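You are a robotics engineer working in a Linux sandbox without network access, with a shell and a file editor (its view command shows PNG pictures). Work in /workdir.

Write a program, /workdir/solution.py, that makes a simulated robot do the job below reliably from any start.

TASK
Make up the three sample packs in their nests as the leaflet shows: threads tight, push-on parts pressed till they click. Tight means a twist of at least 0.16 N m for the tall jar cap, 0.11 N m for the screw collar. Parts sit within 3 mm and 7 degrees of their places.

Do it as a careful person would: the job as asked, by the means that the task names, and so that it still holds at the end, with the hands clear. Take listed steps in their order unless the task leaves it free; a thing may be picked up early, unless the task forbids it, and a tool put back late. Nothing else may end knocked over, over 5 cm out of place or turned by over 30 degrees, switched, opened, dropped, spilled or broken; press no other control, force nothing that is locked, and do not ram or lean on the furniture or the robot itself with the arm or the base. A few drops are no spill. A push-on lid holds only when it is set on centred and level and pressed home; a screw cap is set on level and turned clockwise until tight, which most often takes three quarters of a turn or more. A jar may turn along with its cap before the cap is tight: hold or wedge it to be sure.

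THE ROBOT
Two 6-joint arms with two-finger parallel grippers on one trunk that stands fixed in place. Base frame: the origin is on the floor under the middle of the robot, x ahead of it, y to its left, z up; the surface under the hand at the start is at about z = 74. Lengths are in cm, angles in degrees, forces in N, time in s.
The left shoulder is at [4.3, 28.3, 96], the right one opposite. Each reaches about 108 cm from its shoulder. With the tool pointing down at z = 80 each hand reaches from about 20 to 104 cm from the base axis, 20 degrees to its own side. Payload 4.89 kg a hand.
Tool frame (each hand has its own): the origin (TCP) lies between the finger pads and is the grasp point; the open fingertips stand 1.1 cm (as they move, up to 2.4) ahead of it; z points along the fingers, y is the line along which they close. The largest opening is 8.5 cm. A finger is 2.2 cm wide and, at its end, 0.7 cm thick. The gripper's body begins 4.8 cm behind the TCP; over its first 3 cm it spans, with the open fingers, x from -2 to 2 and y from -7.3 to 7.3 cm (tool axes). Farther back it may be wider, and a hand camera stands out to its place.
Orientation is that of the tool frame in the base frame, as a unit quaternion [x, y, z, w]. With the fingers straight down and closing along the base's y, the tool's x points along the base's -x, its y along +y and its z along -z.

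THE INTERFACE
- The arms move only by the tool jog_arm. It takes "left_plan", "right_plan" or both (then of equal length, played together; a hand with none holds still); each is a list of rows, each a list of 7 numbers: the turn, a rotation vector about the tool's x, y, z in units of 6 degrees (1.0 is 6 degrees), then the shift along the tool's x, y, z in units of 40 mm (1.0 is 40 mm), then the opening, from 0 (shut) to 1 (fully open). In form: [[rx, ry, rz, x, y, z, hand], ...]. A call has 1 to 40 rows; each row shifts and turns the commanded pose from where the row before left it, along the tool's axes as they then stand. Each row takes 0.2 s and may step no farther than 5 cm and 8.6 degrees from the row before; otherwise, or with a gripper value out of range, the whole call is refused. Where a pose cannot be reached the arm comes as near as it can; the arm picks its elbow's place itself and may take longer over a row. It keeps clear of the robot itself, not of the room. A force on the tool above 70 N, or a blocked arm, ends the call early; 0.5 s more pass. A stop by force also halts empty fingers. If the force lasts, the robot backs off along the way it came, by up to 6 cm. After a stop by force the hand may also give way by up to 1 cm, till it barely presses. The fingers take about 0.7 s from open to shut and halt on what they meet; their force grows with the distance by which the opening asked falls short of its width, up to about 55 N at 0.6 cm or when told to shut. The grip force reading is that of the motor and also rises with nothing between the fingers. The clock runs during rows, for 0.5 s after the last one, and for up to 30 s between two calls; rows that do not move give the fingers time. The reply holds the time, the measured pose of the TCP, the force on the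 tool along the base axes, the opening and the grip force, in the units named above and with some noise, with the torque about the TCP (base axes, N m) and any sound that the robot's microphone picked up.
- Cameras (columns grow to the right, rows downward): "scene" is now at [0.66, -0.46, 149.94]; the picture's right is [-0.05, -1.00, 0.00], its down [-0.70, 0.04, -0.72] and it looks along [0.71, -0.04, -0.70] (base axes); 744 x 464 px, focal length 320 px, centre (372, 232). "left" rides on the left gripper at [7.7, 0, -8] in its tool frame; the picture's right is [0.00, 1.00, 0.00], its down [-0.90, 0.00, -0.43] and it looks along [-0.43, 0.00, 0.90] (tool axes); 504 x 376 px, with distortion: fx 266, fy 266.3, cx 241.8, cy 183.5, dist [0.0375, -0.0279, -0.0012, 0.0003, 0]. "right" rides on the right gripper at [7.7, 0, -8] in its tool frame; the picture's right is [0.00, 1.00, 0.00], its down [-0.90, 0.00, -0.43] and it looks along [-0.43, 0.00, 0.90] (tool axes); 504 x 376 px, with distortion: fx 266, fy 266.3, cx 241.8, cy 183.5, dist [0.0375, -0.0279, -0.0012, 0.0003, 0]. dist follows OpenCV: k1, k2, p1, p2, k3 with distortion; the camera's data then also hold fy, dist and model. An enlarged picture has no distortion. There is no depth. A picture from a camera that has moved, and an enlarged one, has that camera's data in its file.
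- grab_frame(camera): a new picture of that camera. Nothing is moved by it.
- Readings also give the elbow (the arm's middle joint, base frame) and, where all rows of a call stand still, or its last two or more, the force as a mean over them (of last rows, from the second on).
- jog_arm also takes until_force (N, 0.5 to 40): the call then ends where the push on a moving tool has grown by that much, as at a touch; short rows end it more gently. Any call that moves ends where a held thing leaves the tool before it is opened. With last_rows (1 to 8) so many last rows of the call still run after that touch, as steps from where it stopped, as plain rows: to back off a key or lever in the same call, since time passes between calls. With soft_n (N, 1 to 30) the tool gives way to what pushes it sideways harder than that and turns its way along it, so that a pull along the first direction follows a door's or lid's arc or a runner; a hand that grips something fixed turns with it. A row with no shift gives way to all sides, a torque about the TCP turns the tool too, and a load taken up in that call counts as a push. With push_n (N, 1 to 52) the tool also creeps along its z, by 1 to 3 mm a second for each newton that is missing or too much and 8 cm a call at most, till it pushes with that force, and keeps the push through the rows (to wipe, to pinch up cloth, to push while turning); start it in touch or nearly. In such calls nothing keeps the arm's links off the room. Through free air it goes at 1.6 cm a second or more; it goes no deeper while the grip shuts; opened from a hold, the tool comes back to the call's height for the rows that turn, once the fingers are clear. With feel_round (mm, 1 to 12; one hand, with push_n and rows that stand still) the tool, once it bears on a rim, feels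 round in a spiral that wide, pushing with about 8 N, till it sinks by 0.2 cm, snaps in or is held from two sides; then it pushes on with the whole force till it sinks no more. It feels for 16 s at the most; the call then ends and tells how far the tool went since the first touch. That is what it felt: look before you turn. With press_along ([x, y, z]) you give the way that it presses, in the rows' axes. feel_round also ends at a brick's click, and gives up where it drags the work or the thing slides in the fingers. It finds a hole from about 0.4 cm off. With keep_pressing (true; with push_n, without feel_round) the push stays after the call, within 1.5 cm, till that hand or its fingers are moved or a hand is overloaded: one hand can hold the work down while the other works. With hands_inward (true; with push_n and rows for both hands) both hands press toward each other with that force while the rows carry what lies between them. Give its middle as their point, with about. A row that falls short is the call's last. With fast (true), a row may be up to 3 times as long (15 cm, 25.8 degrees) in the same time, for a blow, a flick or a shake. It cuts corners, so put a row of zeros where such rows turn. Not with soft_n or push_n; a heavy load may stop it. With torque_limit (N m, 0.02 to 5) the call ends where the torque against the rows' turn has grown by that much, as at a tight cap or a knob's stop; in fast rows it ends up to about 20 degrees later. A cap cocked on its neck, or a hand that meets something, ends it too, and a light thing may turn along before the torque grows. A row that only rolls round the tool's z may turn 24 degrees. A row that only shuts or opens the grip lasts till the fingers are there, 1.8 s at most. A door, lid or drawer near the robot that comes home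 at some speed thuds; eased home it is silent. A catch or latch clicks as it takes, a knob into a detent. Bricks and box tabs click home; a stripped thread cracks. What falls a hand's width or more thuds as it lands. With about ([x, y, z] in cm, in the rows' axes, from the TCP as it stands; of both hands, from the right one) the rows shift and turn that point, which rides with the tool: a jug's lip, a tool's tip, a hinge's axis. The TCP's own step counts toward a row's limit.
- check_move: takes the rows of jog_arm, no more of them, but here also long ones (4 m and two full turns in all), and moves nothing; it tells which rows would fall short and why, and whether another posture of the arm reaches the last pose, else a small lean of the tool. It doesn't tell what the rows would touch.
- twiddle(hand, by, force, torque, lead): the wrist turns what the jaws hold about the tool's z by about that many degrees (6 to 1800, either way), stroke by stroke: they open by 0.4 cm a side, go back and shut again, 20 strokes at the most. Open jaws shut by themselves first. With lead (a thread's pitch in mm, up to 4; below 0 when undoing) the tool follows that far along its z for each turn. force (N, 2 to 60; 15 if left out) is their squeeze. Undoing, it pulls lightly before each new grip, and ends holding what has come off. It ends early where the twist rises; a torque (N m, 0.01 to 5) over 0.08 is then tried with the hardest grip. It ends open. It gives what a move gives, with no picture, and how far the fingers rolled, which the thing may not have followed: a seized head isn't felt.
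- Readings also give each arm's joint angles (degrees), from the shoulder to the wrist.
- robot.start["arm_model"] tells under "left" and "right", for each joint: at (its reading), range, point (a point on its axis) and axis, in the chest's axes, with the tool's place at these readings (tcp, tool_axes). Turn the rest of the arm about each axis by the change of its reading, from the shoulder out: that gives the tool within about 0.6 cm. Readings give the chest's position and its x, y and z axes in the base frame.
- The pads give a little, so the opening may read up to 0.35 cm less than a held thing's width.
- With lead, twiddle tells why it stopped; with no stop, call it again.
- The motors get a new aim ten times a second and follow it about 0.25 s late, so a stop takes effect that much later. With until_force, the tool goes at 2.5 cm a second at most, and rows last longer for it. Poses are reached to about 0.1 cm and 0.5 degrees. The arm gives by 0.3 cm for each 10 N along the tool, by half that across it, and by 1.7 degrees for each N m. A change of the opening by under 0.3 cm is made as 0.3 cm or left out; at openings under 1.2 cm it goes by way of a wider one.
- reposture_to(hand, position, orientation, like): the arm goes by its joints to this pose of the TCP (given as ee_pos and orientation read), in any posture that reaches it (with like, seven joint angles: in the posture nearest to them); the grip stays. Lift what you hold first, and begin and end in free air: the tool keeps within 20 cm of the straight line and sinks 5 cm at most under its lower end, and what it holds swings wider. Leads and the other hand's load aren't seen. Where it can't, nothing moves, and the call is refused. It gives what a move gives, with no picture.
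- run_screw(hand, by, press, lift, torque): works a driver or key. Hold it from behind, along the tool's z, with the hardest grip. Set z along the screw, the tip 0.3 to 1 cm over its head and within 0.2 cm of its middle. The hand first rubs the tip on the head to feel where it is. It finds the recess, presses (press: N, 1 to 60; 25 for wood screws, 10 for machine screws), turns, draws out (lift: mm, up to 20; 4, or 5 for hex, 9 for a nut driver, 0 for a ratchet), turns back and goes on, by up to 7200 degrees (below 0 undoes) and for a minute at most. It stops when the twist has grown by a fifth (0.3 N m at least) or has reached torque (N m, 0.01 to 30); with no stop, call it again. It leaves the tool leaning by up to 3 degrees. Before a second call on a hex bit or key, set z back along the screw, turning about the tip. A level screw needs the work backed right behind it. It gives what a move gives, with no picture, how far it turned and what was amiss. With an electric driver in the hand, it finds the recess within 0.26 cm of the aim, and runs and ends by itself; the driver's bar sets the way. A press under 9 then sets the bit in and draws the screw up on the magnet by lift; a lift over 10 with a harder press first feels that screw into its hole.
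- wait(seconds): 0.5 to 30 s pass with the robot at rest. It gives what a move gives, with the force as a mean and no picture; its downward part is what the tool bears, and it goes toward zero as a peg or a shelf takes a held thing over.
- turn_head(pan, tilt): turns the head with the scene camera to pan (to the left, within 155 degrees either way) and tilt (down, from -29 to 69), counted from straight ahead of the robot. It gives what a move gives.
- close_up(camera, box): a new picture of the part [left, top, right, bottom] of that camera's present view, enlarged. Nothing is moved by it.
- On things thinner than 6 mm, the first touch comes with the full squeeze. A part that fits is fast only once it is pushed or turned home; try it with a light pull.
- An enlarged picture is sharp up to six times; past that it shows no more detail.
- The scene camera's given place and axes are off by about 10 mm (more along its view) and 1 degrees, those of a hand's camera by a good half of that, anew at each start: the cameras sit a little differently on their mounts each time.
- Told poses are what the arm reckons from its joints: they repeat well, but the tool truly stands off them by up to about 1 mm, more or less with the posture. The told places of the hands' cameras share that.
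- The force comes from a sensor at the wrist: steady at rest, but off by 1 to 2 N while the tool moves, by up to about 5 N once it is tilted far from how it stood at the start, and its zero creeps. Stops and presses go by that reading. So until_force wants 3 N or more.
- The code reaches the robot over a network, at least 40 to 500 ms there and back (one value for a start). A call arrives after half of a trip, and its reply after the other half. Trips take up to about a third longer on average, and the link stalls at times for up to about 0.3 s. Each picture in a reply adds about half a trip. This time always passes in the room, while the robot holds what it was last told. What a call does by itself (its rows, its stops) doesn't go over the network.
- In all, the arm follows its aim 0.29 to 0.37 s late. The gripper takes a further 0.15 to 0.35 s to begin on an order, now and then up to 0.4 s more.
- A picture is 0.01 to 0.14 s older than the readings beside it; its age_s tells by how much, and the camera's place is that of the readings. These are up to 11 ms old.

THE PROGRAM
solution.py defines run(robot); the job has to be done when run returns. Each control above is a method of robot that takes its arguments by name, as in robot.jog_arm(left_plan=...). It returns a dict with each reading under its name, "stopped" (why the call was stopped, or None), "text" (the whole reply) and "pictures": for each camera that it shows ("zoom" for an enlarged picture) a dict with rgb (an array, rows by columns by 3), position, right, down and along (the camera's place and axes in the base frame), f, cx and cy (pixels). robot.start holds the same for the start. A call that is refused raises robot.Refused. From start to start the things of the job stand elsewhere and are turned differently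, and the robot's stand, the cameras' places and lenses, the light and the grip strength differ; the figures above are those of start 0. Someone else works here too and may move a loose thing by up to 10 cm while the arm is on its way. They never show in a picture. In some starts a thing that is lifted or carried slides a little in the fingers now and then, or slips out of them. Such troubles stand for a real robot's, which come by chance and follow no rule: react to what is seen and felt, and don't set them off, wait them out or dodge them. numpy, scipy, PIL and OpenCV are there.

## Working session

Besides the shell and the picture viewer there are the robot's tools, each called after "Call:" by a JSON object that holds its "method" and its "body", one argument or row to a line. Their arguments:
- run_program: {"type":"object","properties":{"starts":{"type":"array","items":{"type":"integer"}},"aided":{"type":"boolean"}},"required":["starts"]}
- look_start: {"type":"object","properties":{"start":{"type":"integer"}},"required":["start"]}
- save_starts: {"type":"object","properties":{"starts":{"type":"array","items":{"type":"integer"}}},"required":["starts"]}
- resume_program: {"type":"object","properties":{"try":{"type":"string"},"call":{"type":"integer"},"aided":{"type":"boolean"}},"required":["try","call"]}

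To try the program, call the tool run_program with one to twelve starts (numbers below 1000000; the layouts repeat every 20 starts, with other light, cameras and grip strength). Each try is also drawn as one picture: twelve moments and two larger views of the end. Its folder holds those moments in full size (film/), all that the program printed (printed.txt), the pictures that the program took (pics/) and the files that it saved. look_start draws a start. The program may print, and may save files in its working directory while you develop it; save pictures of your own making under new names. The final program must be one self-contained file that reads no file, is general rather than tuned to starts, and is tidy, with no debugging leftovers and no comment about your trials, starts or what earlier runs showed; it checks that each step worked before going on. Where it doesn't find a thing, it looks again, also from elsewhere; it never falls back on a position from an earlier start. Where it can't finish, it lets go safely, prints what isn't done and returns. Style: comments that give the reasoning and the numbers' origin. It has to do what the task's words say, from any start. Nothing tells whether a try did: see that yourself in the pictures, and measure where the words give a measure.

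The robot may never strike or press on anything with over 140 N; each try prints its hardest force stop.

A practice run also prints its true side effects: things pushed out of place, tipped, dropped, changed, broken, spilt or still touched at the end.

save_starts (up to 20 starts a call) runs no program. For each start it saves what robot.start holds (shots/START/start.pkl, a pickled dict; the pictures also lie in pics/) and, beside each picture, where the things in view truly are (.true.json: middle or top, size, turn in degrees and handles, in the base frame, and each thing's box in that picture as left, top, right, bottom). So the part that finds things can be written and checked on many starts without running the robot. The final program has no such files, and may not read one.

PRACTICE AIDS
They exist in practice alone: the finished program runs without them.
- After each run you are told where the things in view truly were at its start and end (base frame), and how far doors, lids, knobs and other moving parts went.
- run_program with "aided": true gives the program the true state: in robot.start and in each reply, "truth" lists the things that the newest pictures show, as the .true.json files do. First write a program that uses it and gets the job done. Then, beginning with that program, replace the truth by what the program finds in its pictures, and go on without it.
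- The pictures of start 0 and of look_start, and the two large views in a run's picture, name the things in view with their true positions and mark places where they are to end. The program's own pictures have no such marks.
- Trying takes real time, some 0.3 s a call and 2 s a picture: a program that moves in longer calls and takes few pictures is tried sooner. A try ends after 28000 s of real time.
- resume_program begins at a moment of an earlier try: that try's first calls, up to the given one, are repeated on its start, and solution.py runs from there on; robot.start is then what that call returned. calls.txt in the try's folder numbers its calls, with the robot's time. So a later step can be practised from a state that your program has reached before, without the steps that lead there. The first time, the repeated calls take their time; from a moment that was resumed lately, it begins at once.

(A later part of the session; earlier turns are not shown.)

```bash
cd /workdir; sed -n 1,520p solution.py
```

```text
"""Makes up the three sample packs in their nests, in the order of the leaflet.

The head camera finds the fixture and the parts by colour and silhouette. The hand cameras are
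calibrated on the fixture, and then measure a part by laying a model of its edges on the picture:
before it is taken, in the fingers over its seat, and after it is let go. Push-on parts are pressed
until they click, threads are turned until the wrist feels them tight. Every part goes round the
same loop (look, do what is left, look again), which also deals with one that was moved or fell.
"""
from dataclasses import dataclass
from itertools import product

import cv2
import numpy as np
from scipy.optimize import least_squares
from scipy.spatial.transform import Rotation

cv2.setNumThreads(1)

# ---------------------------------------------------------------------------
# Poses: 4 x 4 matrices, centimetres and degrees
# ---------------------------------------------------------------------------


def pose(turn=np.eye(3), at=(0, 0, 0)):
    matrix = np.eye(4)
    matrix[:3, :3], matrix[:3, 3] = turn, at
    return matrix


def shift(x=0.0, y=0.0, z=0.0):
    return pose(at=(x, y, z))


def spin(x=0.0, y=0.0, z=0.0):
    return pose(Rotation.from_rotvec([x, y, z], degrees=True).as_matrix())


def nudge(six):
    """A small pose from three shifts and a rotation vector."""
    return shift(*six[:3]) @ spin(*six[3:])


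def inverse(frame):
    return pose(frame[:3, :3].T, -frame[:3, :3].T @ frame[:3, 3])


def apply(frame, points):
    return np.asarray(points, float) @ frame[:3, :3].T + frame[:3, 3]


def rotvec(frame):
    return Rotation.from_matrix(frame[..., :3, :3]).as_rotvec(degrees=True)


def tilt(frame):
    return np.degrees(np.arccos(np.clip(frame[2, 2], -1, 1)))


def yaw(frame):
    """The turn about the vertical that is left once the tilt is taken out."""
    return np.degrees(np.arctan2(frame[1, 0] - frame[0, 1], frame[0, 0] + frame[1, 1]))


def wrap(angle, period=360):
    return (angle + period / 2) % period - period / 2


def apart(one, other):
    return np.linalg.norm(one[:2, 3] - other[:2, 3])


# ---------------------------------------------------------------------------
# Shapes
# ---------------------------------------------------------------------------


class Solid:
    """A turned body, or with `corner` (a radius) a square one, about the z axis.

    The profile lists (radius, height) counter-clockwise; a third number chamfers that edge.
    """

    CELL = 0.02

    def __init__(self, profile, corner=None, place=np.eye(4)):
        points, creases = [], []
        for i, (r, z, *chamfer) in enumerate(profile):
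            here = np.array([r, z], float)
            back, on = (np.array(profile[(i + k) % len(profile)][:2]) - here for k in (-1, 1))
            back, on = back / np.linalg.norm(back), on / np.linalg.norm(on)
            if chamfer:
                points += [here + chamfer[0] * back, here + chamfer[0] * on]
                creases += [False, False]
            else:
                points.append(here)
                creases.append(r > 0 and back[0] * on[1] - back[1] * on[0] < -0.7)
        self.profile = np.array(points + points[:1])
        self.creases, self.place = np.array(creases), place
        radius, self.low = self.profile[:, 0].max(), self.profile[:, 1].min()
        self.flat = 0.0 if corner is None else radius - corner
        if corner is None:
            angles, feet = np.linspace(0, 360, 49), np.zeros((49, 2))
        else:
            side = [(0, u) for u in np.linspace(-1, 1, 8)[:-1]] + [(a, 1) for a in range(0, 90, 18)]
            ring = [(90 * k + a, apply(spin(z=90 * k), (1, u, 0))[:2]) for k in range(4) for a, u in side]
            angles, feet = (np.array(column) for column in zip(*ring, ring[0]))
        self.out = np.stack([np.cos(np.radians(angles)), np.sin(np.radians(angles))], 1)
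        r, z = self.profile.T[:, :, None, None]
        across = feet * np.minimum(r, self.flat) + self.out * np.maximum(r - self.flat, 0)
        self.mesh = np.concatenate([across, z + 0 * across[..., :1]], 2)
        run = np.diff(self.profile, axis=0)
        dr, dz = (run / np.linalg.norm(run, axis=1, keepdims=True)).T[:, :, None, None]
        self.normals = np.concatenate([dz * self.out, -dr + 0 * self.out[:, :1]], 2)
        self.rings = apply(place, self.mesh)
        cells = np.int32(np.round((self.profile - [0, self.low]) / self.CELL)) + [0, 2]
        section = cv2.fillPoly(np.zeros(cells.max(0)[::-1] + 3, np.uint8), [np.int32(cells)], 1)
        self.section = cv2.erode(section, np.ones((3, 3))) > 0

    def contains(self, points):
        points = apply(inverse(self.place), points)
        r = np.linalg.norm(np.maximum(abs(points[..., :2]) - self.flat, 0), axis=-1) + self.flat
        rows, columns = self.section.shape
        row = np.clip(((points[..., 2] - self.low) / self.CELL + 2.5).astype(int), 0, rows - 1)
        return self.section[row, np.minimum((r / self.CELL + 0.5).astype(int), columns - 1)]

    def edges(self, eye, faint):
        """Points and tangents of the lines that a camera at `eye` sees as edges.

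        The `faint` ones, at chamfers, tell a part's ends apart but are too soft to measure by.
        """
        facing = ((apply(inverse(self.place), eye) - self.mesh[:-1]) * self.normals).sum(2)
        front, before = facing > 0, np.roll(facing > 0, 1, 0)
        convex = np.cross(np.roll(self.normals[:, 0], 1, 0), self.normals[:, 0])[:, 1:2] < 0
        real = self.profile[:-1, :1] > 0
        rims = ((front != before) | front & (faint | self.creases[:, None])) & convex & real
        i, j = np.nonzero(rims[:, :-1])
        points, tangents = [self.mesh[i, j]], [np.c_[-self.out[j, 1], self.out[j, 0], 0 * j]]
        flanks = (front[:, :-1] != front[:, 1:]) & (self.normals[:, :1, 0] > 0.3) & real
        for i, j in zip(*np.nonzero(flanks)):
            share = facing[i, j] / (facing[i, j] - facing[i, j + 1])
            low, high = self.mesh[i:i + 2, j] * (1 - share) + self.mesh[i:i + 2, j + 1] * share
            length = np.linalg.norm(high - low)
            count = int(length / 0.2)
            points.append(low + (np.arange(count)[:, None] + 0.5) / max(count, 1) * (high - low))
            tangents.append(np.tile((high - low) / length, (count, 1)))
        return apply(self.place, np.vstack(points)), np.vstack(tangents) @ self.place[:3, :3].T


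class Shape:
    """A rigid thing made of solids; its origin is the middle of its foot."""

    def __init__(self, *solids):
        self.solids = solids
        self.points = np.vstack([solid.rings[:, ::2].reshape(-1, 3) for solid in solids])
        bands = [band for solid in solids for band in zip(solid.rings[:-1, ::2], solid.rings[1:, ::2])]
        self.skin = np.vstack([ring for a, b in bands
                               for ring in np.linspace(a, b, int(np.linalg.norm(b[0] - a[0]) / 0.15) + 1, False)])
        self.height = self.points[:, 2].max()
        self.middle = np.array([0, 0, self.height / 2])
        self.size = np.linalg.norm(self.points - self.middle, axis=1).max()
        grid = self.middle + self.size * (np.indices((41, 41, 41)).reshape(3, -1).T / 20 - 1)
        self.mass = grid[np.any([solid.contains(grid) for solid in solids], 0)].mean(0)

    def slices(self, frame):
        """Convex pieces whose union is the shape with its holes filled."""
        for solid in self.solids:
            rings = apply(frame, solid.rings)
            for i in np.nonzero(solid.normals[:, 0, 0] > 0.01)[0]:
                yield rings[i:i + 2].reshape(-1, 3)

    def edges(self, frame, eye, faint):
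        local = apply(inverse(frame), eye)
        points, tangents = map(np.vstack, zip(*(solid.edges(local, faint) for solid in self.solids)))
        points, tangents = apply(frame, points), tangents @ frame[:3, :3].T
        seen = ~self.hides(frame, points, eye)
        return points[seen], tangents[seen]

    def hides(self, frame, points, eye):
        """Which points lie behind the shape: their rays are followed in steps of 1 mm."""
        points, eye = apply(inverse(frame), points), apply(inverse(frame), eye)
        rays = (eye - points) / np.linalg.norm(eye - points, axis=1, keepdims=True)
        nearest = ((self.middle - points) * rays).sum(1)
        steps = np.maximum(nearest[:, None] + np.arange(-self.size, self.size, 0.1), 0.15)
        samples = points[:, None] + rays[:, None] * steps[..., None]
        return np.any([solid.contains(samples).any(1) for solid in self.solids], 0)


class Group:
    """Things that are measured as one, given by their poses on the bench."""

    def __init__(self, things, middle):
        self.things, self.middle = things, middle

    def edges(self, frame, eye, faint):
        found = []
        for thing in self.things:
            points, tangents = thing.shape.edges(frame @ thing.frame, eye, faint)
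            hidden = [other.shape.hides(frame @ other.frame, points, eye)
                      for other in self.things if other is not thing]
            seen = ~np.any([np.zeros(len(points), bool)] + hidden, 0)
            found.append((points[seen], tangents[seen]))
        return tuple(map(np.vstack, zip(*found)))


# The sizes below were measured on the parts with the hand cameras and the jaws.
JAR = Shape(
    Solid([(0, 0), (2.6, 0, 0.15), (2.6, 3.67, 0.13), (0, 3.67)], corner=0.87),
    Solid([(1.92, 3.0), (2.3, 3.0), (2.3, 4.7), (1.92, 4.7, 0.05)]))
POD = Shape(Solid([(0, 0), (1.9, 0, 0.2), (1.9, 4.2), (2.19, 4.2), (2.19, 4.4, 0.04),
                   (1.6, 4.4, 0.06), (1.6, 3.3), (0, 3.3)]))
DISC = Shape(Solid([(0, 0), (1.57, 0, 0.12), (1.57, 0.63), (2.15, 0.63), (2.15, 0.87),
                    (0.7, 0.87), (0.7, 2.0, 0.09), (0, 2.0)]))
CAP = Shape(Solid([(0, 2.8), (2.38, 2.8), (2.38, 0, 0.08), (2.74, 0, 0.05), (2.74, 3.12, 0.13), (0, 3.12)]))
BOTTLE = Shape(
    Solid([(0, 0), (1.9, 0, 0.17), (1.9, 6.4, 0.15), (0, 6.4)], corner=0.72),
    Solid([(0.8, 6.0), (1.17, 6.0), (1.17, 8.0, 0.09), (0.8, 8.0, 0.08)]))
PUMP_HEAD = [(0.65, 6.7), (0.65, 8.1, 0.08), (0.3, 8.1), (0.3, 9.0, 0.08), (0, 9.0)]
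DIP_PUMP = Shape(Solid([(0, 0), (0.25, 0, 0.08), (0.25, 3.6), (0.77, 4.5), (0.77, 6.5), (1.11, 6.5),
                        (1.11, 6.7, 0.04), *PUMP_HEAD]))
COLLAR = Shape(Solid([(0.7, 1.6), (1.27, 1.6), (1.27, 0, 0.06), (1.55, 0, 0.05), (1.55, 1.9, 0.1), (0.7, 1.9)]))
SPOUT = Shape(
    Solid([(0, 1.0), (0.35, 1.0), (0.35, 0, 0.08), (0.93, 0, 0.04), (0.93, 2.0, 0.13), (0, 2.0)]),
    Solid([(0, 0.6), (0.32, 0.6), (0.32, 2.61, 0.07), (0, 2.61)], 0.12, shift(z=1.55) @ spin(y=-90)))
BARREL = Shape(Solid([(0, 0), (1.7, 0, 0.1), (1.7, 7.8, 0.05), (1.4, 7.8, 0.05), (1.4, 0.4), (0, 0.4)]))
PISTON = Shape(Solid([(0, 0), (1.31, 0, 0.25), (1.31, 1.6, 0.12), (0, 1.6)]))
AIR_PUMP = Shape(Solid([(0, 0), (1.31, 0, 0.13), (1.31, 1.0), (1.69, 1.0), (1.69, 2.0), (1.37, 2.0),
                        (1.37, 2.9, 0.09), (0.34, 2.9), (0.34, 3.7, 0.09), (0, 3.7)]))
ACTUATOR = Shape(Solid([(0, 1.0), (0.35, 1.0), (0.35, 0, 0.08), (1.1, 0, 0.05), (1.1, 1.63, 0.15), (0, 1.63)]))
OVERCAP = Shape(Solid([(0, 2.9), (1.44, 2.9), (1.44, 0, 0.05), (1.73, 0), (1.73, 3.1, 0.12), (0, 3.1)]))
STAND = Shape(Solid([(0, 0), (2.7, 0), (2.7, 0.4, 0.05), (1.25, 0.4), (1.25, 6.0), (1.1, 6.0), (1.1, 7.2),
                     (0, 7.2)]))
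# The pump hangs in its stand with its foot 0.7 cm up; its head adds to the stand's outline.
HUNG = shift(z=0.7)
FULL_STAND = Shape(*STAND.solids, Solid([(0, 6.7), *PUMP_HEAD], place=HUNG))


class Fixture(Shape):
    """Three blocks on a plate, along y; x points away from the robot."""

    PITCH, TOP, FLOOR = 8.6, 3.0, 1.4

    def __init__(self):
        block = [(0, 0), (3.7, 0), (3.7, self.TOP, 0.1), (0, self.TOP)]
        plate = [(0, 0), (4.3, 0), (4.3, 0.8), (0, 0.8)]
        super().__init__(*[Solid(block, 1.05, shift(y=k * self.PITCH)) for k in (1, 0, -1)],
                         *[Solid(plate, 0.1, shift(y=y)) for y in (10.2, 3.4, -3.4, -10.2)])
        # White on white, only the feet of the chamfers round blocks and pockets show well.
        points, tangents = [], []
        for k, pocket in zip((1, 0, -1), ((2.64, 0.0), (1.93, 0.0), (1.735, None))):
            for (half, corner), z in (((3.7, 1.05), self.TOP - 0.1), (pocket, self.TOP - 0.15)):
                ring = Solid([(0, 0), (half, 0), (half, z), (0, z)], corner)
                off_corner = np.linalg.norm(ring.rings[2, :, :2], axis=1) < 1.38 * half
                points.append(ring.rings[2, off_corner] + [0, k * self.PITCH, 0])
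                tangents.append(np.cross([0, 0, 1], ring.normals[1, off_corner]))
        self.lines = np.vstack(points), np.vstack(tangents)

    def edges(self, frame, eye, faint):
        return apply(frame, self.lines[0]), self.lines[1] @ frame[:3, :3].T


class Band:
    """The outline of a paper label that bends round a part, 0.4 mm proud of it."""

    def __init__(self, part):
        (low, high, half), radius = part.label, part.width / 2 + 0.04
        end = np.degrees(half / radius)
        arcs = list(product(np.linspace(4 - end, end - 4, 20), (low, high)))
        ends = list(product((-end, end), np.linspace(low + 0.15, high - 0.15, 10)))
        self.out = np.array([apply(spin(z=azimuth), (-1, 0, 0)) for azimuth, _ in arcs + ends])
        self.points = radius * self.out + [(0, 0, z) for _, z in arcs + ends]
        self.tangents = np.vstack([np.cross([0, 0, 1], self.out[:len(arcs)]), [(0, 0, 1)] * len(ends)])
        self.middle = np.array([0, 0, (low + high) / 2])

    def edges(self, frame, eye, faint):
        rays = apply(inverse(frame), eye) - self.points
        seen = (rays * self.out).sum(1) > 0.2 * np.linalg.norm(rays, axis=1)
        return apply(frame, self.points[seen]), self.tangents[seen] @ frame[:3, :3].T


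class Board(Shape):
    """The leaflet: 42 cm wide, its top 26.5 cm up and 18.6 cm back. The origin is on its lower edge."""

    def __init__(self):
        self.rungs = np.array([[(18.6 * t, y, 26.5 * t) for y in (-21, 21)] for t in np.linspace(0, 1, 20)])
        self.height, self.middle, self.size = 26.5, self.rungs.mean((0, 1)), 26.5

    def slices(self, frame):
        for i in range(len(self.rungs) - 1):
            strip = self.rungs[i:i + 2].reshape(-1, 3)
            yield apply(frame, np.vstack([strip, strip * [1, 1, 0]]))


# Colours as log(red / green), log(blue / green) and log(brightness), each less the mat's, which
# takes out light and colour cast. Lit faces, shaded faces and glare have an entry each.
COLOURS = {
    "mat": [(0, 0, 0), (0.01, 0, -0.5)],
    "white": [(0.25, 0.105, 0.5), (0.21, 0.13, -0.2)],
    "paper": [(0.28, 0.05, 0.45), (0.26, 0.04, -0.1)],
    "pink": [(0.52, 0.11, 0.1), (0.75, 0.11, -0.8)],
    "gold": [(0.38, -0.42, 0.2), (0.14, -0.5, -0.4), (0.32, -0.17, 0.9)],
    "brown": [(0.65, -0.25, -0.7), (0.8, -0.45, -0.2), (0.5, -0.12, -0.9)],
    "teal": [(-0.45, 0.02, 0)],
    "sky": [(-0.01, 0.22, -0.1)],
    "blue": [(-0.02, 0.42, 0)],
    "navy": [(-0.25, 0.7, -0.2), (0, 0.62, 0.2)],
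    "black": [(0.1, 0.12, -1.25)],
}
PALE = ("white", "paper")
TABLE = 74.0
COCKED = 33  # degrees of tilt up to which a part is still taken from above; a spout rests on its nose at 36


@dataclass(eq=False)
class Thing:
    """Something on the bench, and what is known of it."""

    name: str
    shape: Shape
    colours: tuple            # what it mostly shows
    extras: tuple = ()        # what it shows in places: label, glare, shade
    period: int = 0           # degrees of turn after which its outline repeats; 0 if it is round
    frame: np.ndarray = None  # its pose, as last seen
    upset: bool = False       # it fell or was knocked, and may no longer be upright

    def lying(self, turn):
        """Turned this way, and lowered until it touches z = 0, with its middle over the origin."""
        drop = -apply(turn, self.shape.points - self.shape.middle)[:, 2].min()
        return shift(z=drop) @ turn @ shift(*-self.shape.middle)

    def rests(self):
        """The poses in which it may stand or lie on the mat, over the bench's origin."""
        # It comes to rest at the tilts where its mass is lowest. A spout can also tip
        # onto its nose, and on its side it rolls by 14 degrees until the nose touches.
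        turns = [(np.eye(4), self.period)]
        for side in (14, 166, 90) if self.period == 360 else (0,):
            tilted = [spin(x=angle) @ spin(z=side) for angle in range(0, 183, 2) if self.upset]
            drops = [apply(self.lying(turn), self.shape.mass)[2] for turn in tilted]
            turns += [(turn, 360 if tilt(turn) < 179 else self.period)
                      for turn, before, drop, after in zip(tilted[1:], drops, drops[1:], drops[2:])
                      if before >= drop < after]
        # The dip tube is so slender that it misses its own silhouette when turned by 7 degrees.
        step = 5 if self.shape is DIP_PUMP else 15
        return [shift(z=TABLE) @ spin(z=angle) @ self.lying(turn)
                for turn, period in turns for angle in range(0, period or 1, step)]


@dataclass
class Grip:
    """The tool's pose in a part's frame, the width that it holds, and how it leaves the part at the next place."""

    tool: np.ndarray
    width: float
    cost: float
    lie: np.ndarray


@dataclass(eq=False)
class Part(Thing):
    """A part of a pack. Its label or spout is on its -x side, so that it fits with the fixture's yaw."""

    nest: int = 0             # 1, 0 or -1: the fixture's left, middle or right pocket
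    seat: float = 0.0         # height of its foot over the pocket's floor, once fitted
    entry: float = 0.0        # how far above that its foot passes the rim that takes it
    width: float = 0.0        # across the place where it is held
    bite: float = 0.0         # height of the fingertips over its foot
    short: float = 0.0        # how far above its seat it is when the hand meets resistance
    clicks: bool = False
    twist: float = 0.0        # N m that make its thread tight
    label: tuple = ()         # lower edge, upper edge and half width of its label
    front_known: bool = False
    floor: float = TABLE      # height of what it rests on
    home: bool = False        # the hand felt it click or go tight
    fitted: bool = False

    def grip(self, turn, back=0.0):
        """The tool's pose in the part's frame for the grip from above, its fingertips `back` cm higher."""
        return spin(z=turn) @ shift(z=self.bite + back) @ DOWN @ shift(z=-tip(self.width))

    def seating_grips(self):
        """The grips that can take the part straight to its seat."""
        if tilt(self.frame) > COCKED:
            # The dip pump cannot stand on its tube, and it needs no push: any grip on its head will seat it.
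            return self.leaning_grips(lambda hand: np.eye(4), rim=self.entry) if self.shape is DIP_PUMP else []
        # A spout is held across its nose; a container may be held higher up.
        turns = {0: range(0, 360, 15), 90: range(0, 360, 90), 360: (0, 15, 165, 180, 195, 345)}[self.period]
        return [Grip(self.grip(turn, back), self.width, 2 * back, np.eye(4))
                for turn in turns for back in ((0, 0.8) if self.label else (0,))]

    def righting_grips(self):
        """The grips that stand the part on the mat, or bring it a step nearer to standing."""
        def on_its_side(hand):
            turns = [spin(*angle * hand[:3, 1]) for angle in (80, -80)]
            return self.lying(max(turns, key=lambda turn: tilt(turn @ hand)))

        if self.shape is SPOUT and abs(self.frame[2, 1]) > 0.7:
            # On its side it is taken by its ends and let go on its nose, from where it tips towards its foot.
            return self.leaning_grips(lambda hand: self.lying(spin(y=-80)))
        if tilt(self.frame) > 100:
            return self.leaning_grips(on_its_side)
        return [] if self.shape is DIP_PUMP else self.leaning_grips(lambda hand: np.eye(4))

    def shifting_grips(self):
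        """The grips that lay it elsewhere as it lies now, with its top towards the robot."""
        heading = np.degrees(np.arctan2(self.frame[1, 2], self.frame[0, 2]))
        return self.leaning_grips(lambda hand: self.lying(spin(z=180 - heading) @ pose(self.frame[:3, :3])))

    def leaning_grips(self, lie_for, rim=0.0):
        """Grips from all sides. `lie_for` tells how each leaves the part; its lowest `rim` cm have to stay free."""
        grips, turns = [], range(0, 360, 90 if self.period == 90 else 15)
        across = [spin(z=turn) @ spin(y=lean) for turn in turns for lean in range(5, 360, 10)]
        by_the_ends = [spin(z=turn) @ spin(x=side) for turn in range(0, 360, 10) for side in (90, -90)]
        for hand in across + by_the_ends:
            frames = [shift(z=TABLE - self.floor) @ self.frame, shift(z=TABLE - rim) @ lie_for(hand)]
            # The pads have to stand upright, and a hand that leans by more than 55 degrees meets the bench.
            if all(abs((frame @ hand)[2, 1]) < 0.2 and tilt(frame @ hand) > 123 for frame in frames):
                found = self.firmest_grip(shift(*self.shape.middle) @ hand, frames)
                grips += [Grip(*found, lie_for(hand))] if found else []
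        return grips

    def firmest_grip(self, hand, frames):
        """Slides a hand along its x and z to the best grip that is clear of the mat with the part at these poses.

        Returns the tool's pose, the width between the pads and a cost; None if there is no such grip.
        """
        x, y, z = apply(inverse(hand), self.shape.skin).T
        tips = np.mgrid[x.min() - 0.6:x.max() + 0.7:0.2, :1, z.min() + 0.3:z.min() + 4:0.2].reshape(3, -1).T
        corners = mirrored([(1.1, self.width / 2 + 1, 0)])
        for frame in frames:
            tips = tips[apply(frame @ hand, tips[:, None] + corners)[..., 2].min(1) > TABLE + 0.2]
        # The pads are 2.2 cm wide and 4 cm long. They stop on the widest place within 0.15 cm of them.
        beside, up = abs(x - tips[:, :1]), tips[:, 2:] - z
        half = (abs(y) * (beside < 1.25) * (up > -0.15)).max(1, keepdims=True)
        bearing = (beside < 1.05) * np.clip(up, 0, 0.8)
        firm = np.minimum(*[(bearing * (side * y > half - 0.03)).sum(1) for side in (1, -1)])
        # Seven points of the skin make a line of 1 cm, on which a part does not swing.
        costs = 3 * np.maximum(1 - firm / 5.6, 0) + np.linalg.norm(apply(hand, tips) - self.shape.mass, axis=1) / 5
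        costs[(firm < 0.5) | (half[:, 0] < 0.6) | (half[:, 0] > OPEN / 2 - 0.3)] = np.inf
        if not np.isfinite(costs).any():
            return None
        best = costs.argmin()
        width = 2 * half[best, 0]
        return hand @ shift(*tips[best]) @ shift(z=-tip(width)), width, costs[best]


def leaflet_parts():
    """The parts in the order of the leaflet's steps 2 to 6."""
    return [
        Part("square jar", JAR, ("pink",), ("brown", "black"), 90,
             nest=1, seat=0.0, entry=1.6, width=5.2, bite=2.2, label=(1.9, 3.1, 1.3)),
        Part("square bottle", BOTTLE, ("brown",), PALE + ("black", "pink", "gold"), 90,
             nest=0, seat=0.0, entry=1.6, width=3.8, bite=4.5, label=(3.1, 5.3, 1.1)),
        Part("airless barrel", BARREL, ("sky",), PALE + ("blue",),
             nest=-1, seat=0.0, entry=1.6, width=3.4, bite=5.5, label=(4.38, 6.22, 1.52)),

        # The pod and the piston are let go as the fingertips meet the rim, and slide down alone.
        Part("refill pod", POD, ("teal",), PALE,
             nest=1, seat=0.6, entry=4.1, width=4.38, bite=3.4, short=0.7),
        Part("dip tube pump", DIP_PUMP, PALE,
             nest=0, seat=1.5, entry=6.5, width=1.3, bite=6.95),
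        Part("follower piston", PISTON, ("navy",), ("blue",),
             nest=-1, seat=0.4, entry=7.4, width=2.64, bite=0.7, short=6.7),

        Part("sealing disc", DISC, PALE,
             nest=1, seat=4.35, entry=0.65, width=1.38, bite=1.08),
        Part("screw collar", COLLAR, ("gold",), PALE + ("brown", "black"),
             nest=0, seat=6.66, entry=3.85, width=3.1, bite=0.55, short=0.6, twist=0.11),
        Part("airless pump", AIR_PUMP, PALE, ("sky", "black"),
             nest=-1, seat=6.8, entry=1.0, width=3.4, bite=1.2, short=0.14, clicks=True),

        Part("tall jar cap", CAP, ("gold",), PALE + ("brown",),
             nest=1, seat=3.7, entry=2.65, width=5.5, bite=0.8, short=0.5, twist=0.16),
        Part("spout head", SPOUT, ("black",), (), 360,
             nest=0, seat=9.6, entry=0.9, width=1.9, bite=0.45, short=0.7, clicks=True),
        Part("airless actuator", ACTUATOR, PALE,
             nest=-1, seat=9.7, entry=0.8, width=2.2, bite=0.35, short=0.65, clicks=True),

        Part("blue overcap", OVERCAP, ("blue",), ("sky", "navy"),
             nest=-1, seat=8.8, entry=2.5, width=3.46, bite=0.8, short=0.13, clicks=True),
    ]


# ---------------------------------------------------------------------------
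# Pictures
# ---------------------------------------------------------------------------


def paint(image, corners, value):
    """Fills the convex hull of some pixel positions."""
    corners = np.int32(np.round(np.clip(corners, -9000, 9000) * 4))
    cv2.fillConvexPoly(image, cv2.convexHull(corners), value, shift=2)


def grow(mask, pixels):
    size = 2 * max(int(round(pixels)), 1) + 1
    return cv2.dilate(mask, cv2.getStructuringElement(cv2.MORPH_ELLIPSE, (size, size)))


class View:
    """A picture without distortion, the pose of its camera, and where it tells nothing.

    `mat` is about the mat's colour in this camera. Without it, the mat has to fill a tenth of the picture.
    """

    def __init__(self, picture, frame, mat=None):
        self.frame, self.focal, self.mat = frame, picture["f"], mat
        self.centre = np.array([picture["cx"], picture["cy"]]) - 0.5
        self.rgb = cv2.GaussianBlur(picture["rgb"].astype(np.float32), (0, 0), 1.0)
        # The root evens out the grain between bright and dark.
        self.tones = np.sqrt(self.rgb + 8)
        self.blind = np.zeros(self.rgb.shape[:2], np.uint8)
        self.names = self.name_colours()

    @property
    def eye(self):
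        return self.frame[:3, 3]

    def name_colours(self):
        red, green, blue = np.log(self.rgb + 6).transpose(2, 0, 1)
        colour = np.dstack([red - green, blue - green, (red + green + blue) / 3])
        some = colour[::4, ::4].reshape(-1, 3)
```

Call:
{"method": "run_program", "body": {
  "starts": [900020,900141,900262,900383,900404,900525,900646,900767,900888,900909,901030,901151]
}}

```text
start 900020: the program ran to its end; ended at 724 s after 386 calls; force stops 0; side effects: none; picture: runs/051_start900020/film.png
truly, at the start (base frame, cm): square jar middle [65.2, -4.5, 76.3], turned -47.0 degrees; refill pod middle [73.9, 32.5, 76.2], turned -28.0 degrees; sealing disc middle [97.5, 39.3, 75.0], turned -149.0 degrees; square bottle middle [94.3, -22.4, 78.0], turned 22.0 degrees; dip tube pump middle [82.9, -17.7, 79.2], turned -65.0 degrees; airless barrel middle [79.3, -39.3, 77.9], turned 155.0 degrees; follower piston middle [69.5, -13.6, 74.8], turned 4.0 degrees; tall jar cap middle [60.9, 15.8, 75.5], turned 42.0 degrees; screw collar middle [59.8, -22.8, 74.9], turned 29.0 degrees; spout head middle [86.1, -32.6, 75.0], turned 25.0 degrees; airless pump middle [72.5, -45.2, 75.8], turned 143.0 degrees; airless actuator middle [90.5, 40.4, 74.8], turned 143.0 degrees; blue overcap middle [85.5, 32.0, 75.5], turned 84.0 degrees; dip tube stand middle [82.9, -17.7, 77.6], turned -65.0 degrees
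truly, at the end (base frame, cm): square jar middle [78.5, 9.6, 77.7], turned -92.0 degrees; refill pod middle [78.5, 9.6, 78.2], turned -46.0 degrees; sealing disc middle [78.5, 9.6, 80.8], turned -157.0 degrees; square bottle middle [78.5, 1.0, 79.4], turned -92.0 degrees; dip tube pump middle [78.6, 1.0, 81.4], turned -52.0 degrees; airless barrel middle [78.5, -7.6, 79.3], turned -86.0 degrees; follower piston middle [78.5, -7.6, 76.6], turned 16.0 degrees; tall jar cap middle [78.5, 9.6, 80.7], turned -129.0 degrees; screw collar middle [78.5, 1.0, 83.0], turned 52.0 degrees; spout head middle [77.7, 1.0, 86.0], turned -90.0 degrees; airless pump middle [78.5, -7.6, 84.1], turned 174.0 degrees; airless actuator middle [78.5, -7.6, 85.9], turned 114.0 degrees; blue overcap middle [78.5, -7.6, 85.8], turned 54.0 degrees
all three packs are made up

start 900141: the program ran to its end; ended at 760 s after 382 calls; force stops 0; side effects: none; picture: runs/051_start900141/film.png
truly, at the start (base frame, cm): square jar middle [52.4, 20.0, 76.3], turned -69.0 degrees; refill pod middle [76.3, -8.8, 76.2], turned 98.0 degrees; sealing disc middle [50.6, 37.5, 75.0], turned -171.0 degrees; square bottle middle [46.5, -50.6, 78.0], turned 17.0 degrees; dip tube pump middle [81.5, -35.2, 79.2], turned -116.0 degrees; airless barrel middle [38.4, -32.2, 77.9], turned -135.0 degrees; follower piston middle [69.5, -42.5, 74.8], turned -136.0 degrees; tall jar cap middle [66.6, 13.8, 75.5], turned 99.0 degrees; screw collar middle [72.7, -18.5, 74.9], turned -65.0 degrees; spout head middle [62.8, -36.7, 75.0], turned -122.0 degrees; airless pump middle [61.7, -43.6, 75.8], turned -118.0 degrees; airless actuator middle [67.4, 22.2, 74.8], turned -137.0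 degrees; blue overcap middle [67.9, 39.0, 75.5], turned 173.0 degrees; dip tube stand middle [81.5, -35.2, 77.6], turned -116.0 degrees; approved bin middle [93.2, -63.0, 77.7], turned -92.0 degrees
truly, at the end (base frame, cm): square jar middle [63.5, -0.4, 77.7], turned -92.0 degrees; refill pod middle [63.5, -0.4, 78.2], turned 114.0 degrees; sealing disc middle [63.5, -0.4, 80.8], turned 158.0 degrees; square bottle middle [63.5, -9.0, 79.4], turned -92.0 degrees; dip tube pump middle [63.5, -9.0, 81.4], turned -104.0 degrees; airless barrel middle [63.5, -17.6, 79.3], turned -90.0 degrees; tall jar cap middle [63.5, -0.4, 80.7], turned -88.0 degrees; screw collar middle [63.5, -9.0, 83.0], turned -46.0 degrees; spout head middle [62.7, -9.0, 86.0], turned -89.0 degrees; airless pump middle [63.5, -17.6, 84.1], turned -104.0 degrees; airless actuator middle [63.5, -17.6, 85.9], turned -168.0 degrees; blue overcap middle [63.5, -17.6, 85.8], turned 124.0 degrees
all three packs are made up

start 900262: the program ran to its end; ended at 850 s after 394 calls; force stops 0; side effects: none; picture: runs/051_start900262/film.png
truly, at the start (base frame, cm): square jar middle [52.3, 42.1, 76.3], turned -100.0 degrees; refill pod middle [83.6, 45.2, 76.2], turned 175.0 degrees; sealing disc middle [63.1, 16.7, 75.0], turned 114.0 degrees; square bottle middle [70.5, -15.5, 78.0], turned 174.0 degrees; dip tube pump middle [81.9, -22.9, 79.2], turned -85.0 degrees; airless barrel middle [74.2, -41.8, 77.9], turned -127.0 degrees; follower piston middle [52.2, -5.7, 74.8], turned -21.0 degrees; tall jar cap middle [71.0, 45.7, 75.5], turned 64.0 degrees; screw collar middle [69.8, -35.0, 74.9], turned -115.0 degrees; spout head middle [61.2, -4.5,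 75.0], turned 18.0 degrees; airless pump middle [86.2, -33.5, 75.8], turned -3.0 degrees; airless actuator middle [65.8, 32.6, 74.8], turned 79.0 degrees; blue overcap middle [80.8, 57.2, 75.5], turned -36.0 degrees; dip tube stand middle [81.9, -22.9, 77.6], turned -85.0 degrees; leaflet middle [101.8, -4.1, 87.3], turned -81.0 degrees
truly, at the end (base frame, cm): square jar middle [73.5, 14.6, 77.7], turned -92.0 degrees; refill pod middle [73.5, 14.6, 78.2], turned 156.0 degrees; sealing disc middle [73.4, 14.6, 80.8], turned 113.0 degrees; square bottle middle [73.5, 6.0, 79.4], turned -92.0 degrees; dip tube pump middle [73.5, 5.9, 81.4], turned -58.0 degrees; airless barrel middle [73.5, -2.6, 79.3], turned -92.0 degrees; tall jar cap middle [73.5, 14.6, 80.7], turned -134.0 degrees; screw collar middle [73.5, 6.0, 83.0], turned -79.0 degrees; spout head middle [72.6, 5.9, 86.0], turned -89.0 degrees; airless pump middle [73.5, -2.6, 84.1], turned 12.0 degrees; airless actuator middle [73.5, -2.6, 85.9], turned 47.0 degrees; blue overcap middle [73.5, -2.6, 85.8], turned -81.0 degrees
all three packs are made up

start 900383: the program ran to its end; ended at 839 s after 416 calls; force stops 0; side effects: none; picture: runs/051_start900383/film.png
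truly, at the start (base frame, cm): square jar middle [87.8, 27.8, 76.3], turned 150.0 degrees; refill pod middle [53.3, -7.5, 76.2], turned 10.0 degrees; sealing disc middle [75.6, 15.4, 75.0], turned -35.0 degrees; square bottle middle [54.8, -35.7, 78.0], turned 40.0 degrees; dip tube pump middle [78.0, -39.9, 79.2], turned -51.0 degrees; airless barrel middle [87.6, -33.1, 77.9], turned 179.0 degrees; follower piston middle [87.7, -55.8, 74.8], turned -163.0 degrees; tall jar cap middle [62.6, 33.6, 75.5], turned -24.0 degrees; screw collar middle [64.5, -8.3, 74.9], turned -172.0 degrees; spout head middle [64.6, -1.9, 75.0], turned 11.0 degrees; airless pump middle [81.0, -48.5, 75.8], turned 60.0 degrees; airless actuator middle [59.4, -5.3, 74.8], turned -73.0 degrees; blue overcap middle [80.9, -12.4, 75.5], turned -177.0 degrees; dip tube stand middle [78.0, -39.9, 77.6], turned -51.0 degrees
truly, at the end (base frame, cm): square jar middle [73.5, -0.4, 77.7], turned -92.0 degrees; refill pod middle [73.5, -0.4, 78.2], turned 9.0 degrees; sealing disc middle [73.5, -0.4, 80.8], turned -52.0 degrees; square bottle middle [73.5, -9.0, 79.4], turned -92.0 degrees; airless barrel middle [73.5, -17.6, 79.3], turned -91.0 degrees; tall jar cap middle [73.5, -0.4, 80.7], turned 135.0 degrees; screw collar middle [73.5, -9.0, 83.0], turned -166.0 degrees; spout head middle [72.6, -9.0, 86.0], turned -91.0 degrees; airless pump middle [73.5, -17.6, 84.1], turned 76.0 degrees; airless actuator middle [73.5, -17.6, 85.9], turned -87.0 degrees; blue overcap middle [73.5, -17.6, 85.8], turned 167.0 degrees
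trying again: the screw collar is not where it was
all three packs are made up

start 900404: the program ran to its end; ended at 710 s after 388 calls; force stops 0; side effects: none; picture: runs/051_start900404/film.png
truly, at the start (base frame, cm): square jar middle [70.6, 26.1, 76.3], turned -109.0 degrees; refill pod middle [74.9, 11.3, 76.2], turned -89.0 degrees; sealing disc middle [81.8, 30.0, 75.0], turned 102.0 degrees; square bottle middle [64.4, -56.3, 78.0], turned -147.0 degrees; dip tube pump middle [82.5, -40.1, 79.2], turned -109.0 degrees; airless barrel middle [51.3, -45.2, 77.9], turned 150.0 degrees; follower piston middle [73.3, -28.7, 74.8], turned -138.0 degrees; tall jar cap middle [54.8, -4.1, 75.5], turned 19.0 degrees; screw collar middle [75.5, -10.7, 74.9], turned 159.0 degrees; spout head middle [73.5, -35.6, 75.0], turned -164.0 degrees; airless pump middle [58.2, -20.7, 75.8], turned 61.0 degrees; airless actuator middle [61.0, 35.1, 74.8], turned 56.0 degrees; blue overcap middle [48.8, 11.6, 75.5], turned -14.0 degrees; dip tube stand middle [82.5, -40.1, 77.6], turned -109.0 degrees
truly, at the end (base frame, cm): square jar middle [68.5, -0.4, 77.7], turned -92.0 degrees; refill pod middle [68.5, -0.4, 78.2], turned -105.0 degrees; sealing disc middle [68.5, -0.4, 80.8], turned 71.0 degrees; square bottle middle [68.5, -9.0, 79.4], turned -92.0 degrees; airless barrel middle [68.5, -17.6, 79.3], turned -88.0 degrees; follower piston middle [68.5, -17.7, 76.6], turned -123.0 degrees; tall jar cap middle [68.5, -0.4, 80.7], turned -155.0 degrees; screw collar middle [68.5, -9.0, 83.0], turned 166.0 degrees; spout head middle [67.7, -9.0, 86.0], turned -89.0 degrees; airless pump middle [68.5, -17.6, 84.1], turned 61.0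 degrees; airless actuator middle [68.5, -17.6, 85.9], turned 11.0 degrees; blue overcap middle [68.5, -17.6, 85.8], turned -29.0 degrees
all three packs are made up

start 900525: the program ran to its end; ended at 807 s after 420 calls; force stops 0; side effects: none; picture: runs/051_start900525/film.png
truly, at the start (base frame, cm): square jar middle [45.1, -0.4, 76.3], turned 57.0 degrees; refill pod middle [73.3, 41.2, 76.2], turned -80.0 degrees; sealing disc middle [54.0, 11.9, 75.0], turned 112.0 degrees; square bottle middle [71.4, -14.7, 78.0], turned -55.0 degrees; dip tube pump middle [66.7, -36.9, 79.2], turned -101.0 degrees; airless barrel middle [50.5, -52.7, 77.9], turned 172.0 degrees; follower piston middle [74.5, -25.9, 74.8], turned -137.0 degrees; tall jar cap middle [71.4, 7.7, 75.5], turned 149.0 degrees; screw collar middle [60.5, -54.3, 74.9], turned -21.0 degrees; spout head middle [62.4, -46.3, 75.0], turned -142.0 degrees; airless pump middle [68.6, -28.3, 75.8], turned -159.0 degrees; airless actuator middle [58.3, 22.7, 74.8], turned -130.0 degrees; blue overcap middle [73.2, 30.1, 75.5], turned -107.0 degrees; dip tube stand middle [66.7, -36.9, 77.6], turned -101.0 degrees; leaflet middle [89.0, -6.8, 87.3], turned -91.0 degrees
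truly, at the end (base frame, cm): square jar middle [63.5, -0.4, 77.7], turned -92.0 degrees; refill pod middle [63.5, -0.4, 78.2], turned -111.0 degrees; sealing disc middle [63.5, -0.4, 80.8], turned 96.0 degrees; square bottle middle [63.5, -9.0, 79.4], turned -92.0 degrees; dip tube pump middle [63.5, -9.0, 81.4], turned -75.0 degrees; airless barrel middle [63.5, -17.6, 79.3], turned -91.0 degrees; follower piston middle [63.5, -17.6, 76.6], turned -121.0 degrees; tall jar cap middle [63.5, -0.4, 80.7], turned -55.0 degrees; screw collar middle [63.5, -9.0, 83.0], turned 30.0 degrees; spout head middle [62.6, -9.0, 86.0], turned -89.0 degrees; airless pump middle [63.5, -17.6, 84.1], turned -143.0 degrees; airless actuator middle [63.5, -17.6, 85.9], turned -160.0 degrees; blue overcap middle [63.5, -17.6, 85.8], turned -135.0 degrees
trying again: the refill pod is not where it was
all three packs are made up

start 900646: the program ran to its end; ended at 767 s after 385 calls; force stops 0; side effects: none; picture: runs/051_start900646/film.png
truly, at the start (base frame, cm): square jar middle [60.5, 26.8, 76.3], turned -36.0 degrees; refill pod middle [64.4, 14.1, 76.2], turned -43.0 degrees; sealing disc middle [76.0, 31.0, 75.0], turned 163.0 degrees; square bottle middle [62.2, -29.8, 78.0], turned -127.0 degrees; dip tube pump middle [70.7, -38.1, 79.2], turned -84.0 degrees; airless barrel middle [53.3, -49.6, 77.9], turned -82.0 degrees; follower piston middle [56.4, -44.1, 74.8], turned 30.0 degrees; tall jar cap middle [46.9, 10.7, 75.5], turned -88.0 degrees; screw collar middle [69.9, -20.7, 74.9], turned 121.0 degrees; spout head middle [69.6, -14.7, 75.0], turned 118.0 degrees; airless pump middle [52.9, -38.4, 75.8], turned -89.0 degrees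; airless actuator middle [73.4, 22.0, 74.8], turned 174.0 degrees; blue overcap middle [43.3, -11.1, 75.5], turned -136.0 degrees; dip tube stand middle [70.7, -38.1, 77.6], turned -84.0 degrees; leaflet middle [85.9, -10.3, 87.3], turned -84.0 degrees
truly, at the end (base frame, cm): square jar middle [58.5, -0.4, 77.7], turned -91.0 degrees; refill pod middle [58.5, -0.4, 78.2], turned -59.0 degrees; sealing disc middle [58.5, -0.4, 80.8], turned 132.0 degrees; square bottle middle [58.5, -9.0, 79.4], turned -92.0 degrees; dip tube pump middle [58.5, -9.0, 81.4], turned -56.0 degrees; airless barrel middle [58.5, -17.6, 79.3], turned -91.0 degrees; tall jar cap middle [58.5, -0.4, 80.7], turned 87.0 degrees; screw collar middle [58.5, -9.0, 83.0], turned 142.0 degrees; spout head middle [57.7, -9.0, 86.0], turned -90.0 degrees; airless pump middle [58.5, -17.6, 84.1], turned -75.0 degrees; airless actuator middle [58.5, -17.6, 85.9], turned 143.0 degrees; blue overcap middle [58.5, -17.6, 85.8], turned -136.0 degrees
all three packs are made up

start 900767: the program ran to its end; ended at 780 s after 413 calls; force stops 0; side effects: none; picture: runs/051_start900767/film.png
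truly, at the start (base frame, cm): square jar middle [54.8, -0.9, 76.3], turned 152.0 degrees; refill pod middle [73.3, 24.0, 76.2], turned 155.0 degrees; sealing disc middle [83.6, 31.3, 75.0], turned 153.0 degrees; square bottle middle [51.2, -28.9, 78.0], turned -177.0 degrees; dip tube pump middle [70.4, -20.7, 79.2], turned -70.0 degrees; airless barrel middle [94.6, -30.9, 77.9], turned 127.0 degrees; follower piston middle [84.0, -45.6, 74.8], turned 55.0 degrees; tall jar cap middle [83.4, 42.8, 75.5], turned -178.0 degrees; screw collar middle [77.6, -18.6, 74.9], turned 40.0 degrees; spout head middle [81.0, -8.5, 75.0], turned 55.0 degrees; airless pump middle [55.9, -10.2, 75.8], turned -160.0 degrees; airless actuator middle [76.6, 6.2, 74.8], turned -126.0 degrees; blue overcap middle [61.2, 34.6, 75.5], turned -69.0 degrees; dip tube stand middle [70.4, -20.7, 77.6], turned -70.0 degrees; approved bin middle [98.2, -53.0, 77.7], turned -92.0 degrees; leaflet middle [95.5, -3.8, 87.3], turned -93.0 degrees
truly, at the end (base frame, cm): square jar middle [68.5, 9.6, 77.7], turned -91.0 degrees; refill pod middle [68.5, 9.6, 78.2], turned 138.0 degrees; sealing disc middle [68.5, 9.6, 80.8], turned 137.0 degrees; square bottle middle [68.5, 1.0, 79.4], turned -91.0 degrees; dip tube pump middle [68.6, 1.0, 81.4], turned -55.0 degrees; airless barrel middle [68.5, -7.6, 79.3], turned -89.0 degrees; tall jar cap middle [68.5, 9.6, 80.7], turned -20.0 degrees; screw collar middle [68.5, 1.0, 83.0], turned 64.0 degrees; spout head middle [67.7, 1.1, 86.0], turned -91.0 degrees; airless pump middle [68.5, -7.6, 84.1], turned -160.0 degrees; airless actuator middle [68.5, -7.6, 85.9], turned -141.0 degrees; blue overcap middle [68.5, -7.6, 85.8], turned -99.0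 degrees
all three packs are made up

start 900888: the program ran to its end; ended at 765 s after 374 calls; force stops 0; side effects: none; picture: runs/051_start900888/film.png
truly, at the start (base frame, cm): square jar middle [68.4, 38.6, 76.3], turned -98.0 degrees; refill pod middle [51.4, -2.6, 76.2], turned -58.0 degrees; sealing disc middle [51.1, 18.4, 75.0], turned 149.0 degrees; square bottle middle [76.6, -25.8, 78.0], turned 2.0 degrees; dip tube pump middle [74.0, -16.8, 79.2], turned -113.0 degrees; airless barrel middle [48.4, -39.4, 77.9], turned -143.0 degrees; follower piston middle [64.4, -35.6, 74.8], turned 124.0 degrees; tall jar cap middle [79.7, 27.3, 75.5], turned 100.0 degrees; screw collar middle [66.3, -44.8, 74.9], turned 96.0 degrees; spout head middle [74.9, -33.0, 75.0], turned 155.0 degrees; airless pump middle [47.6, -25.5, 75.8], turned -52.0 degrees; airless actuator middle [74.8, 9.5, 74.8], turned 34.0 degrees; blue overcap middle [55.8, 37.4, 75.5], turned 41.0 degrees; dip tube stand middle [74.0, -16.8, 77.6], turned -113.0 degrees
truly, at the end (base frame, cm): square jar middle [63.5, 14.6, 77.7], turned -91.0 degrees; refill pod middle [63.5, 14.6, 78.2], turned -42.0 degrees; sealing disc middle [63.5, 14.6, 80.8], turned 148.0 degrees; square bottle middle [63.5, 6.0, 79.4], turned -92.0 degrees; dip tube pump middle [63.5, 6.0, 81.4], turned -85.0 degrees; airless barrel middle [63.5, -2.6, 79.3], turned -91.0 degrees; tall jar cap middle [63.5, 14.6, 80.7], turned -87.0 degrees; screw collar middle [63.5, 6.0, 83.0], turned 146.0 degrees; spout head middle [62.6, 6.0, 86.0], turned -90.0 degrees; airless pump middle [63.5, -2.6, 84.1], turned -37.0 degrees; airless actuator middle [63.5, -2.6, 85.9], turned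 19.0 degrees; blue overcap middle [63.5, -2.6, 85.8], turned 11.0 degrees
trying again: the screw collar is not where it was
all three packs are made up

start 900909: the program ran to its end; ended at 786 s after 409 calls; force stops 0; side effects: none; picture: runs/051_start900909/film.png
truly, at the start (base frame, cm): square jar middle [82.1, 14.3, 76.3], turned 175.0 degrees; refill pod middle [63.0, -3.2, 76.2], turned 64.0 degrees; sealing disc middle [66.9, 7.0, 75.0], turned 162.0 degrees; square bottle middle [59.5, -45.7, 78.0], turned 42.0 degrees; dip tube pump middle [74.7, -30.7, 79.2], turned -74.0 degrees; airless barrel middle [56.7, -33.1, 77.9], turned -139.0 degrees; follower piston middle [58.8, -24.4, 74.8], turned 44.0 degrees; tall jar cap middle [65.6, 17.0, 75.5], turned -38.0 degrees; screw collar middle [82.6, -16.5, 74.9], turned -159.0 degrees; spout head middle [89.0, -39.2, 75.0], turned -74.0 degrees; airless pump middle [63.3, -33.3, 75.8], turned 90.0 degrees; airless actuator middle [76.3, 22.1, 74.8], turned -96.0 degrees; blue overcap middle [77.1, 37.1, 75.5], turned 158.0 degrees; dip tube stand middle [74.7, -30.7, 77.6], turned -74.0 degrees
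truly, at the end (base frame, cm): square jar middle [73.5, -0.4, 77.7], turned -92.0 degrees; refill pod middle [73.5, -0.4, 78.2], turned 61.0 degrees; sealing disc middle [73.4, -0.4, 80.8], turned 160.0 degrees; square bottle middle [73.5, -9.0, 79.4], turned -91.0 degrees; airless barrel middle [73.5, -17.6, 79.3], turned -90.0 degrees; follower piston middle [73.5, -17.6, 76.6], turned 44.0 degrees; tall jar cap middle [73.5, -0.4, 80.7], turned 136.0 degrees; screw collar middle [73.5, -9.0, 83.0], turned -135.0 degrees; spout head middle [72.6, -9.1, 86.0], turned -86.0 degrees; airless pump middle [73.5, -17.6, 84.1], turned 104.0 degrees; airless actuator middle [73.5, -17.6, 85.9], turned -129.0 degrees; blue overcap middle [73.5, -17.6, 85.8], turned 98.0 degrees
all three packs are made up

start 901030: the program ran to its end; ended at 817 s after 391 calls; force stops 0; side effects: none; picture: runs/051_start901030/film.png
truly, at the start (base frame, cm): square jar middle [73.7, -11.4, 76.3], turned -16.0 degrees; refill pod middle [48.0, -18.7, 76.2], turned 168.0 degrees; sealing disc middle [50.0, 1.3, 75.0], turned 146.0 degrees; square bottle middle [58.1, -55.9, 78.0], turned -42.0 degrees; dip tube pump middle [75.2, -35.2, 79.2], turned -93.0 degrees; airless barrel middle [75.3, -52.0, 77.9], turned -37.0 degrees; follower piston middle [54.4, -26.4, 74.8], turned 84.0 degrees; tall jar cap middle [64.7, 32.8, 75.5], turned -129.0 degrees; screw collar middle [62.5, -31.5, 74.9], turned 7.0 degrees; spout head middle [55.4, -17.0, 75.0], turned 96.0 degrees; airless pump middle [40.6, -40.7, 75.8], turned 16.0 degrees; airless actuator middle [73.4, -4.1, 74.8], turned 26.0 degrees; blue overcap middle [77.3, 24.6, 75.5], turned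 133.0 degrees; dip tube stand middle [75.2, -35.2, 77.6], turned -93.0 degrees; leaflet middle [91.3, -7.9, 87.3], turned -93.0 degrees
truly, at the end (base frame, cm): square jar middle [63.5, -0.4, 77.7], turned -92.0 degrees; refill pod middle [63.5, -0.4, 78.2], turned 178.0 degrees; sealing disc middle [63.5, -0.4, 80.8], turned 156.0 degrees; square bottle middle [63.5, -9.0, 79.4], turned -91.0 degrees; dip tube pump middle [63.5, -8.9, 81.4], turned -80.0 degrees; airless barrel middle [63.5, -17.6, 79.3], turned -90.0 degrees; tall jar cap middle [63.5, -0.4, 80.7], turned 30.0 degrees; screw collar middle [63.5, -9.0, 83.0], turned 30.0 degrees; spout head middle [62.6, -8.9, 86.0], turned -90.0 degrees; airless pump middle [63.5, -17.6, 84.1], turned 46.0 degrees; airless actuator middle [63.5, -17.6, 85.9], turned 24.0 degrees; blue overcap middle [63.5, -17.6, 85.8], turned 103.0 degrees
all three packs are made up

start 901151: the program ran to its end; ended at 837 s after 425 calls; force stops 0; side effects: none; picture: runs/051_start901151/film.png
truly, at the start (base frame, cm): square jar middle [57.7, 22.3, 76.3], turned -172.0 degrees; refill pod middle [80.9, -6.5, 76.2], turned -80.0 degrees; sealing disc middle [79.3, 12.5, 75.0], turned 60.0 degrees; square bottle middle [52.3, 4.0, 78.0], turned -148.0 degrees; dip tube pump middle [71.6, -19.7, 79.2], turned -78.0 degrees; airless barrel middle [81.7, -31.7, 77.9], turned 151.0 degrees; follower piston middle [59.6, -22.7, 74.8], turned -115.0 degrees; tall jar cap middle [70.0, 55.9, 75.5], turned 25.0 degrees; screw collar middle [73.7, -40.8, 74.9], turned -128.0 degrees; spout head middle [57.0, -38.8, 75.0], turned -159.0 degrees; airless pump middle [56.5, -11.5, 75.8],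 turned 99.0 degrees; airless actuator middle [70.3, 36.9, 74.8], turned 61.0 degrees; blue overcap middle [68.0, 30.1, 75.5], turned 28.0 degrees; dip tube stand middle [71.6, -19.7, 77.6], turned -78.0 degrees; leaflet middle [97.5, -2.8, 87.3], turned -86.0 degrees
truly, at the end (base frame, cm): square jar middle [68.5, 14.6, 77.7], turned -92.0 degrees; refill pod middle [68.5, 14.6, 78.2], turned -67.0 degrees; sealing disc middle [68.5, 14.6, 80.8], turned 58.0 degrees; square bottle middle [68.5, 6.0, 79.4], turned -92.0 degrees; dip tube pump middle [68.5, 6.0, 81.4], turned -50.0 degrees; airless barrel middle [68.5, -2.6, 79.3], turned -90.0 degrees; tall jar cap middle [68.5, 14.6, 80.7], turned -176.0 degrees; screw collar middle [68.5, 6.0, 83.0], turned -94.0 degrees; spout head middle [67.6, 6.0, 86.0], turned -89.0 degrees; airless pump middle [68.5, -2.6, 84.1], turned 114.0 degrees; airless actuator middle [68.5, -2.6, 85.9], turned 35.0 degrees; blue overcap middle [68.5, -2.6, 85.8], turned -2.0 degrees
trying again: the square bottle has shifted too far in the fingers
all three packs are made up
```

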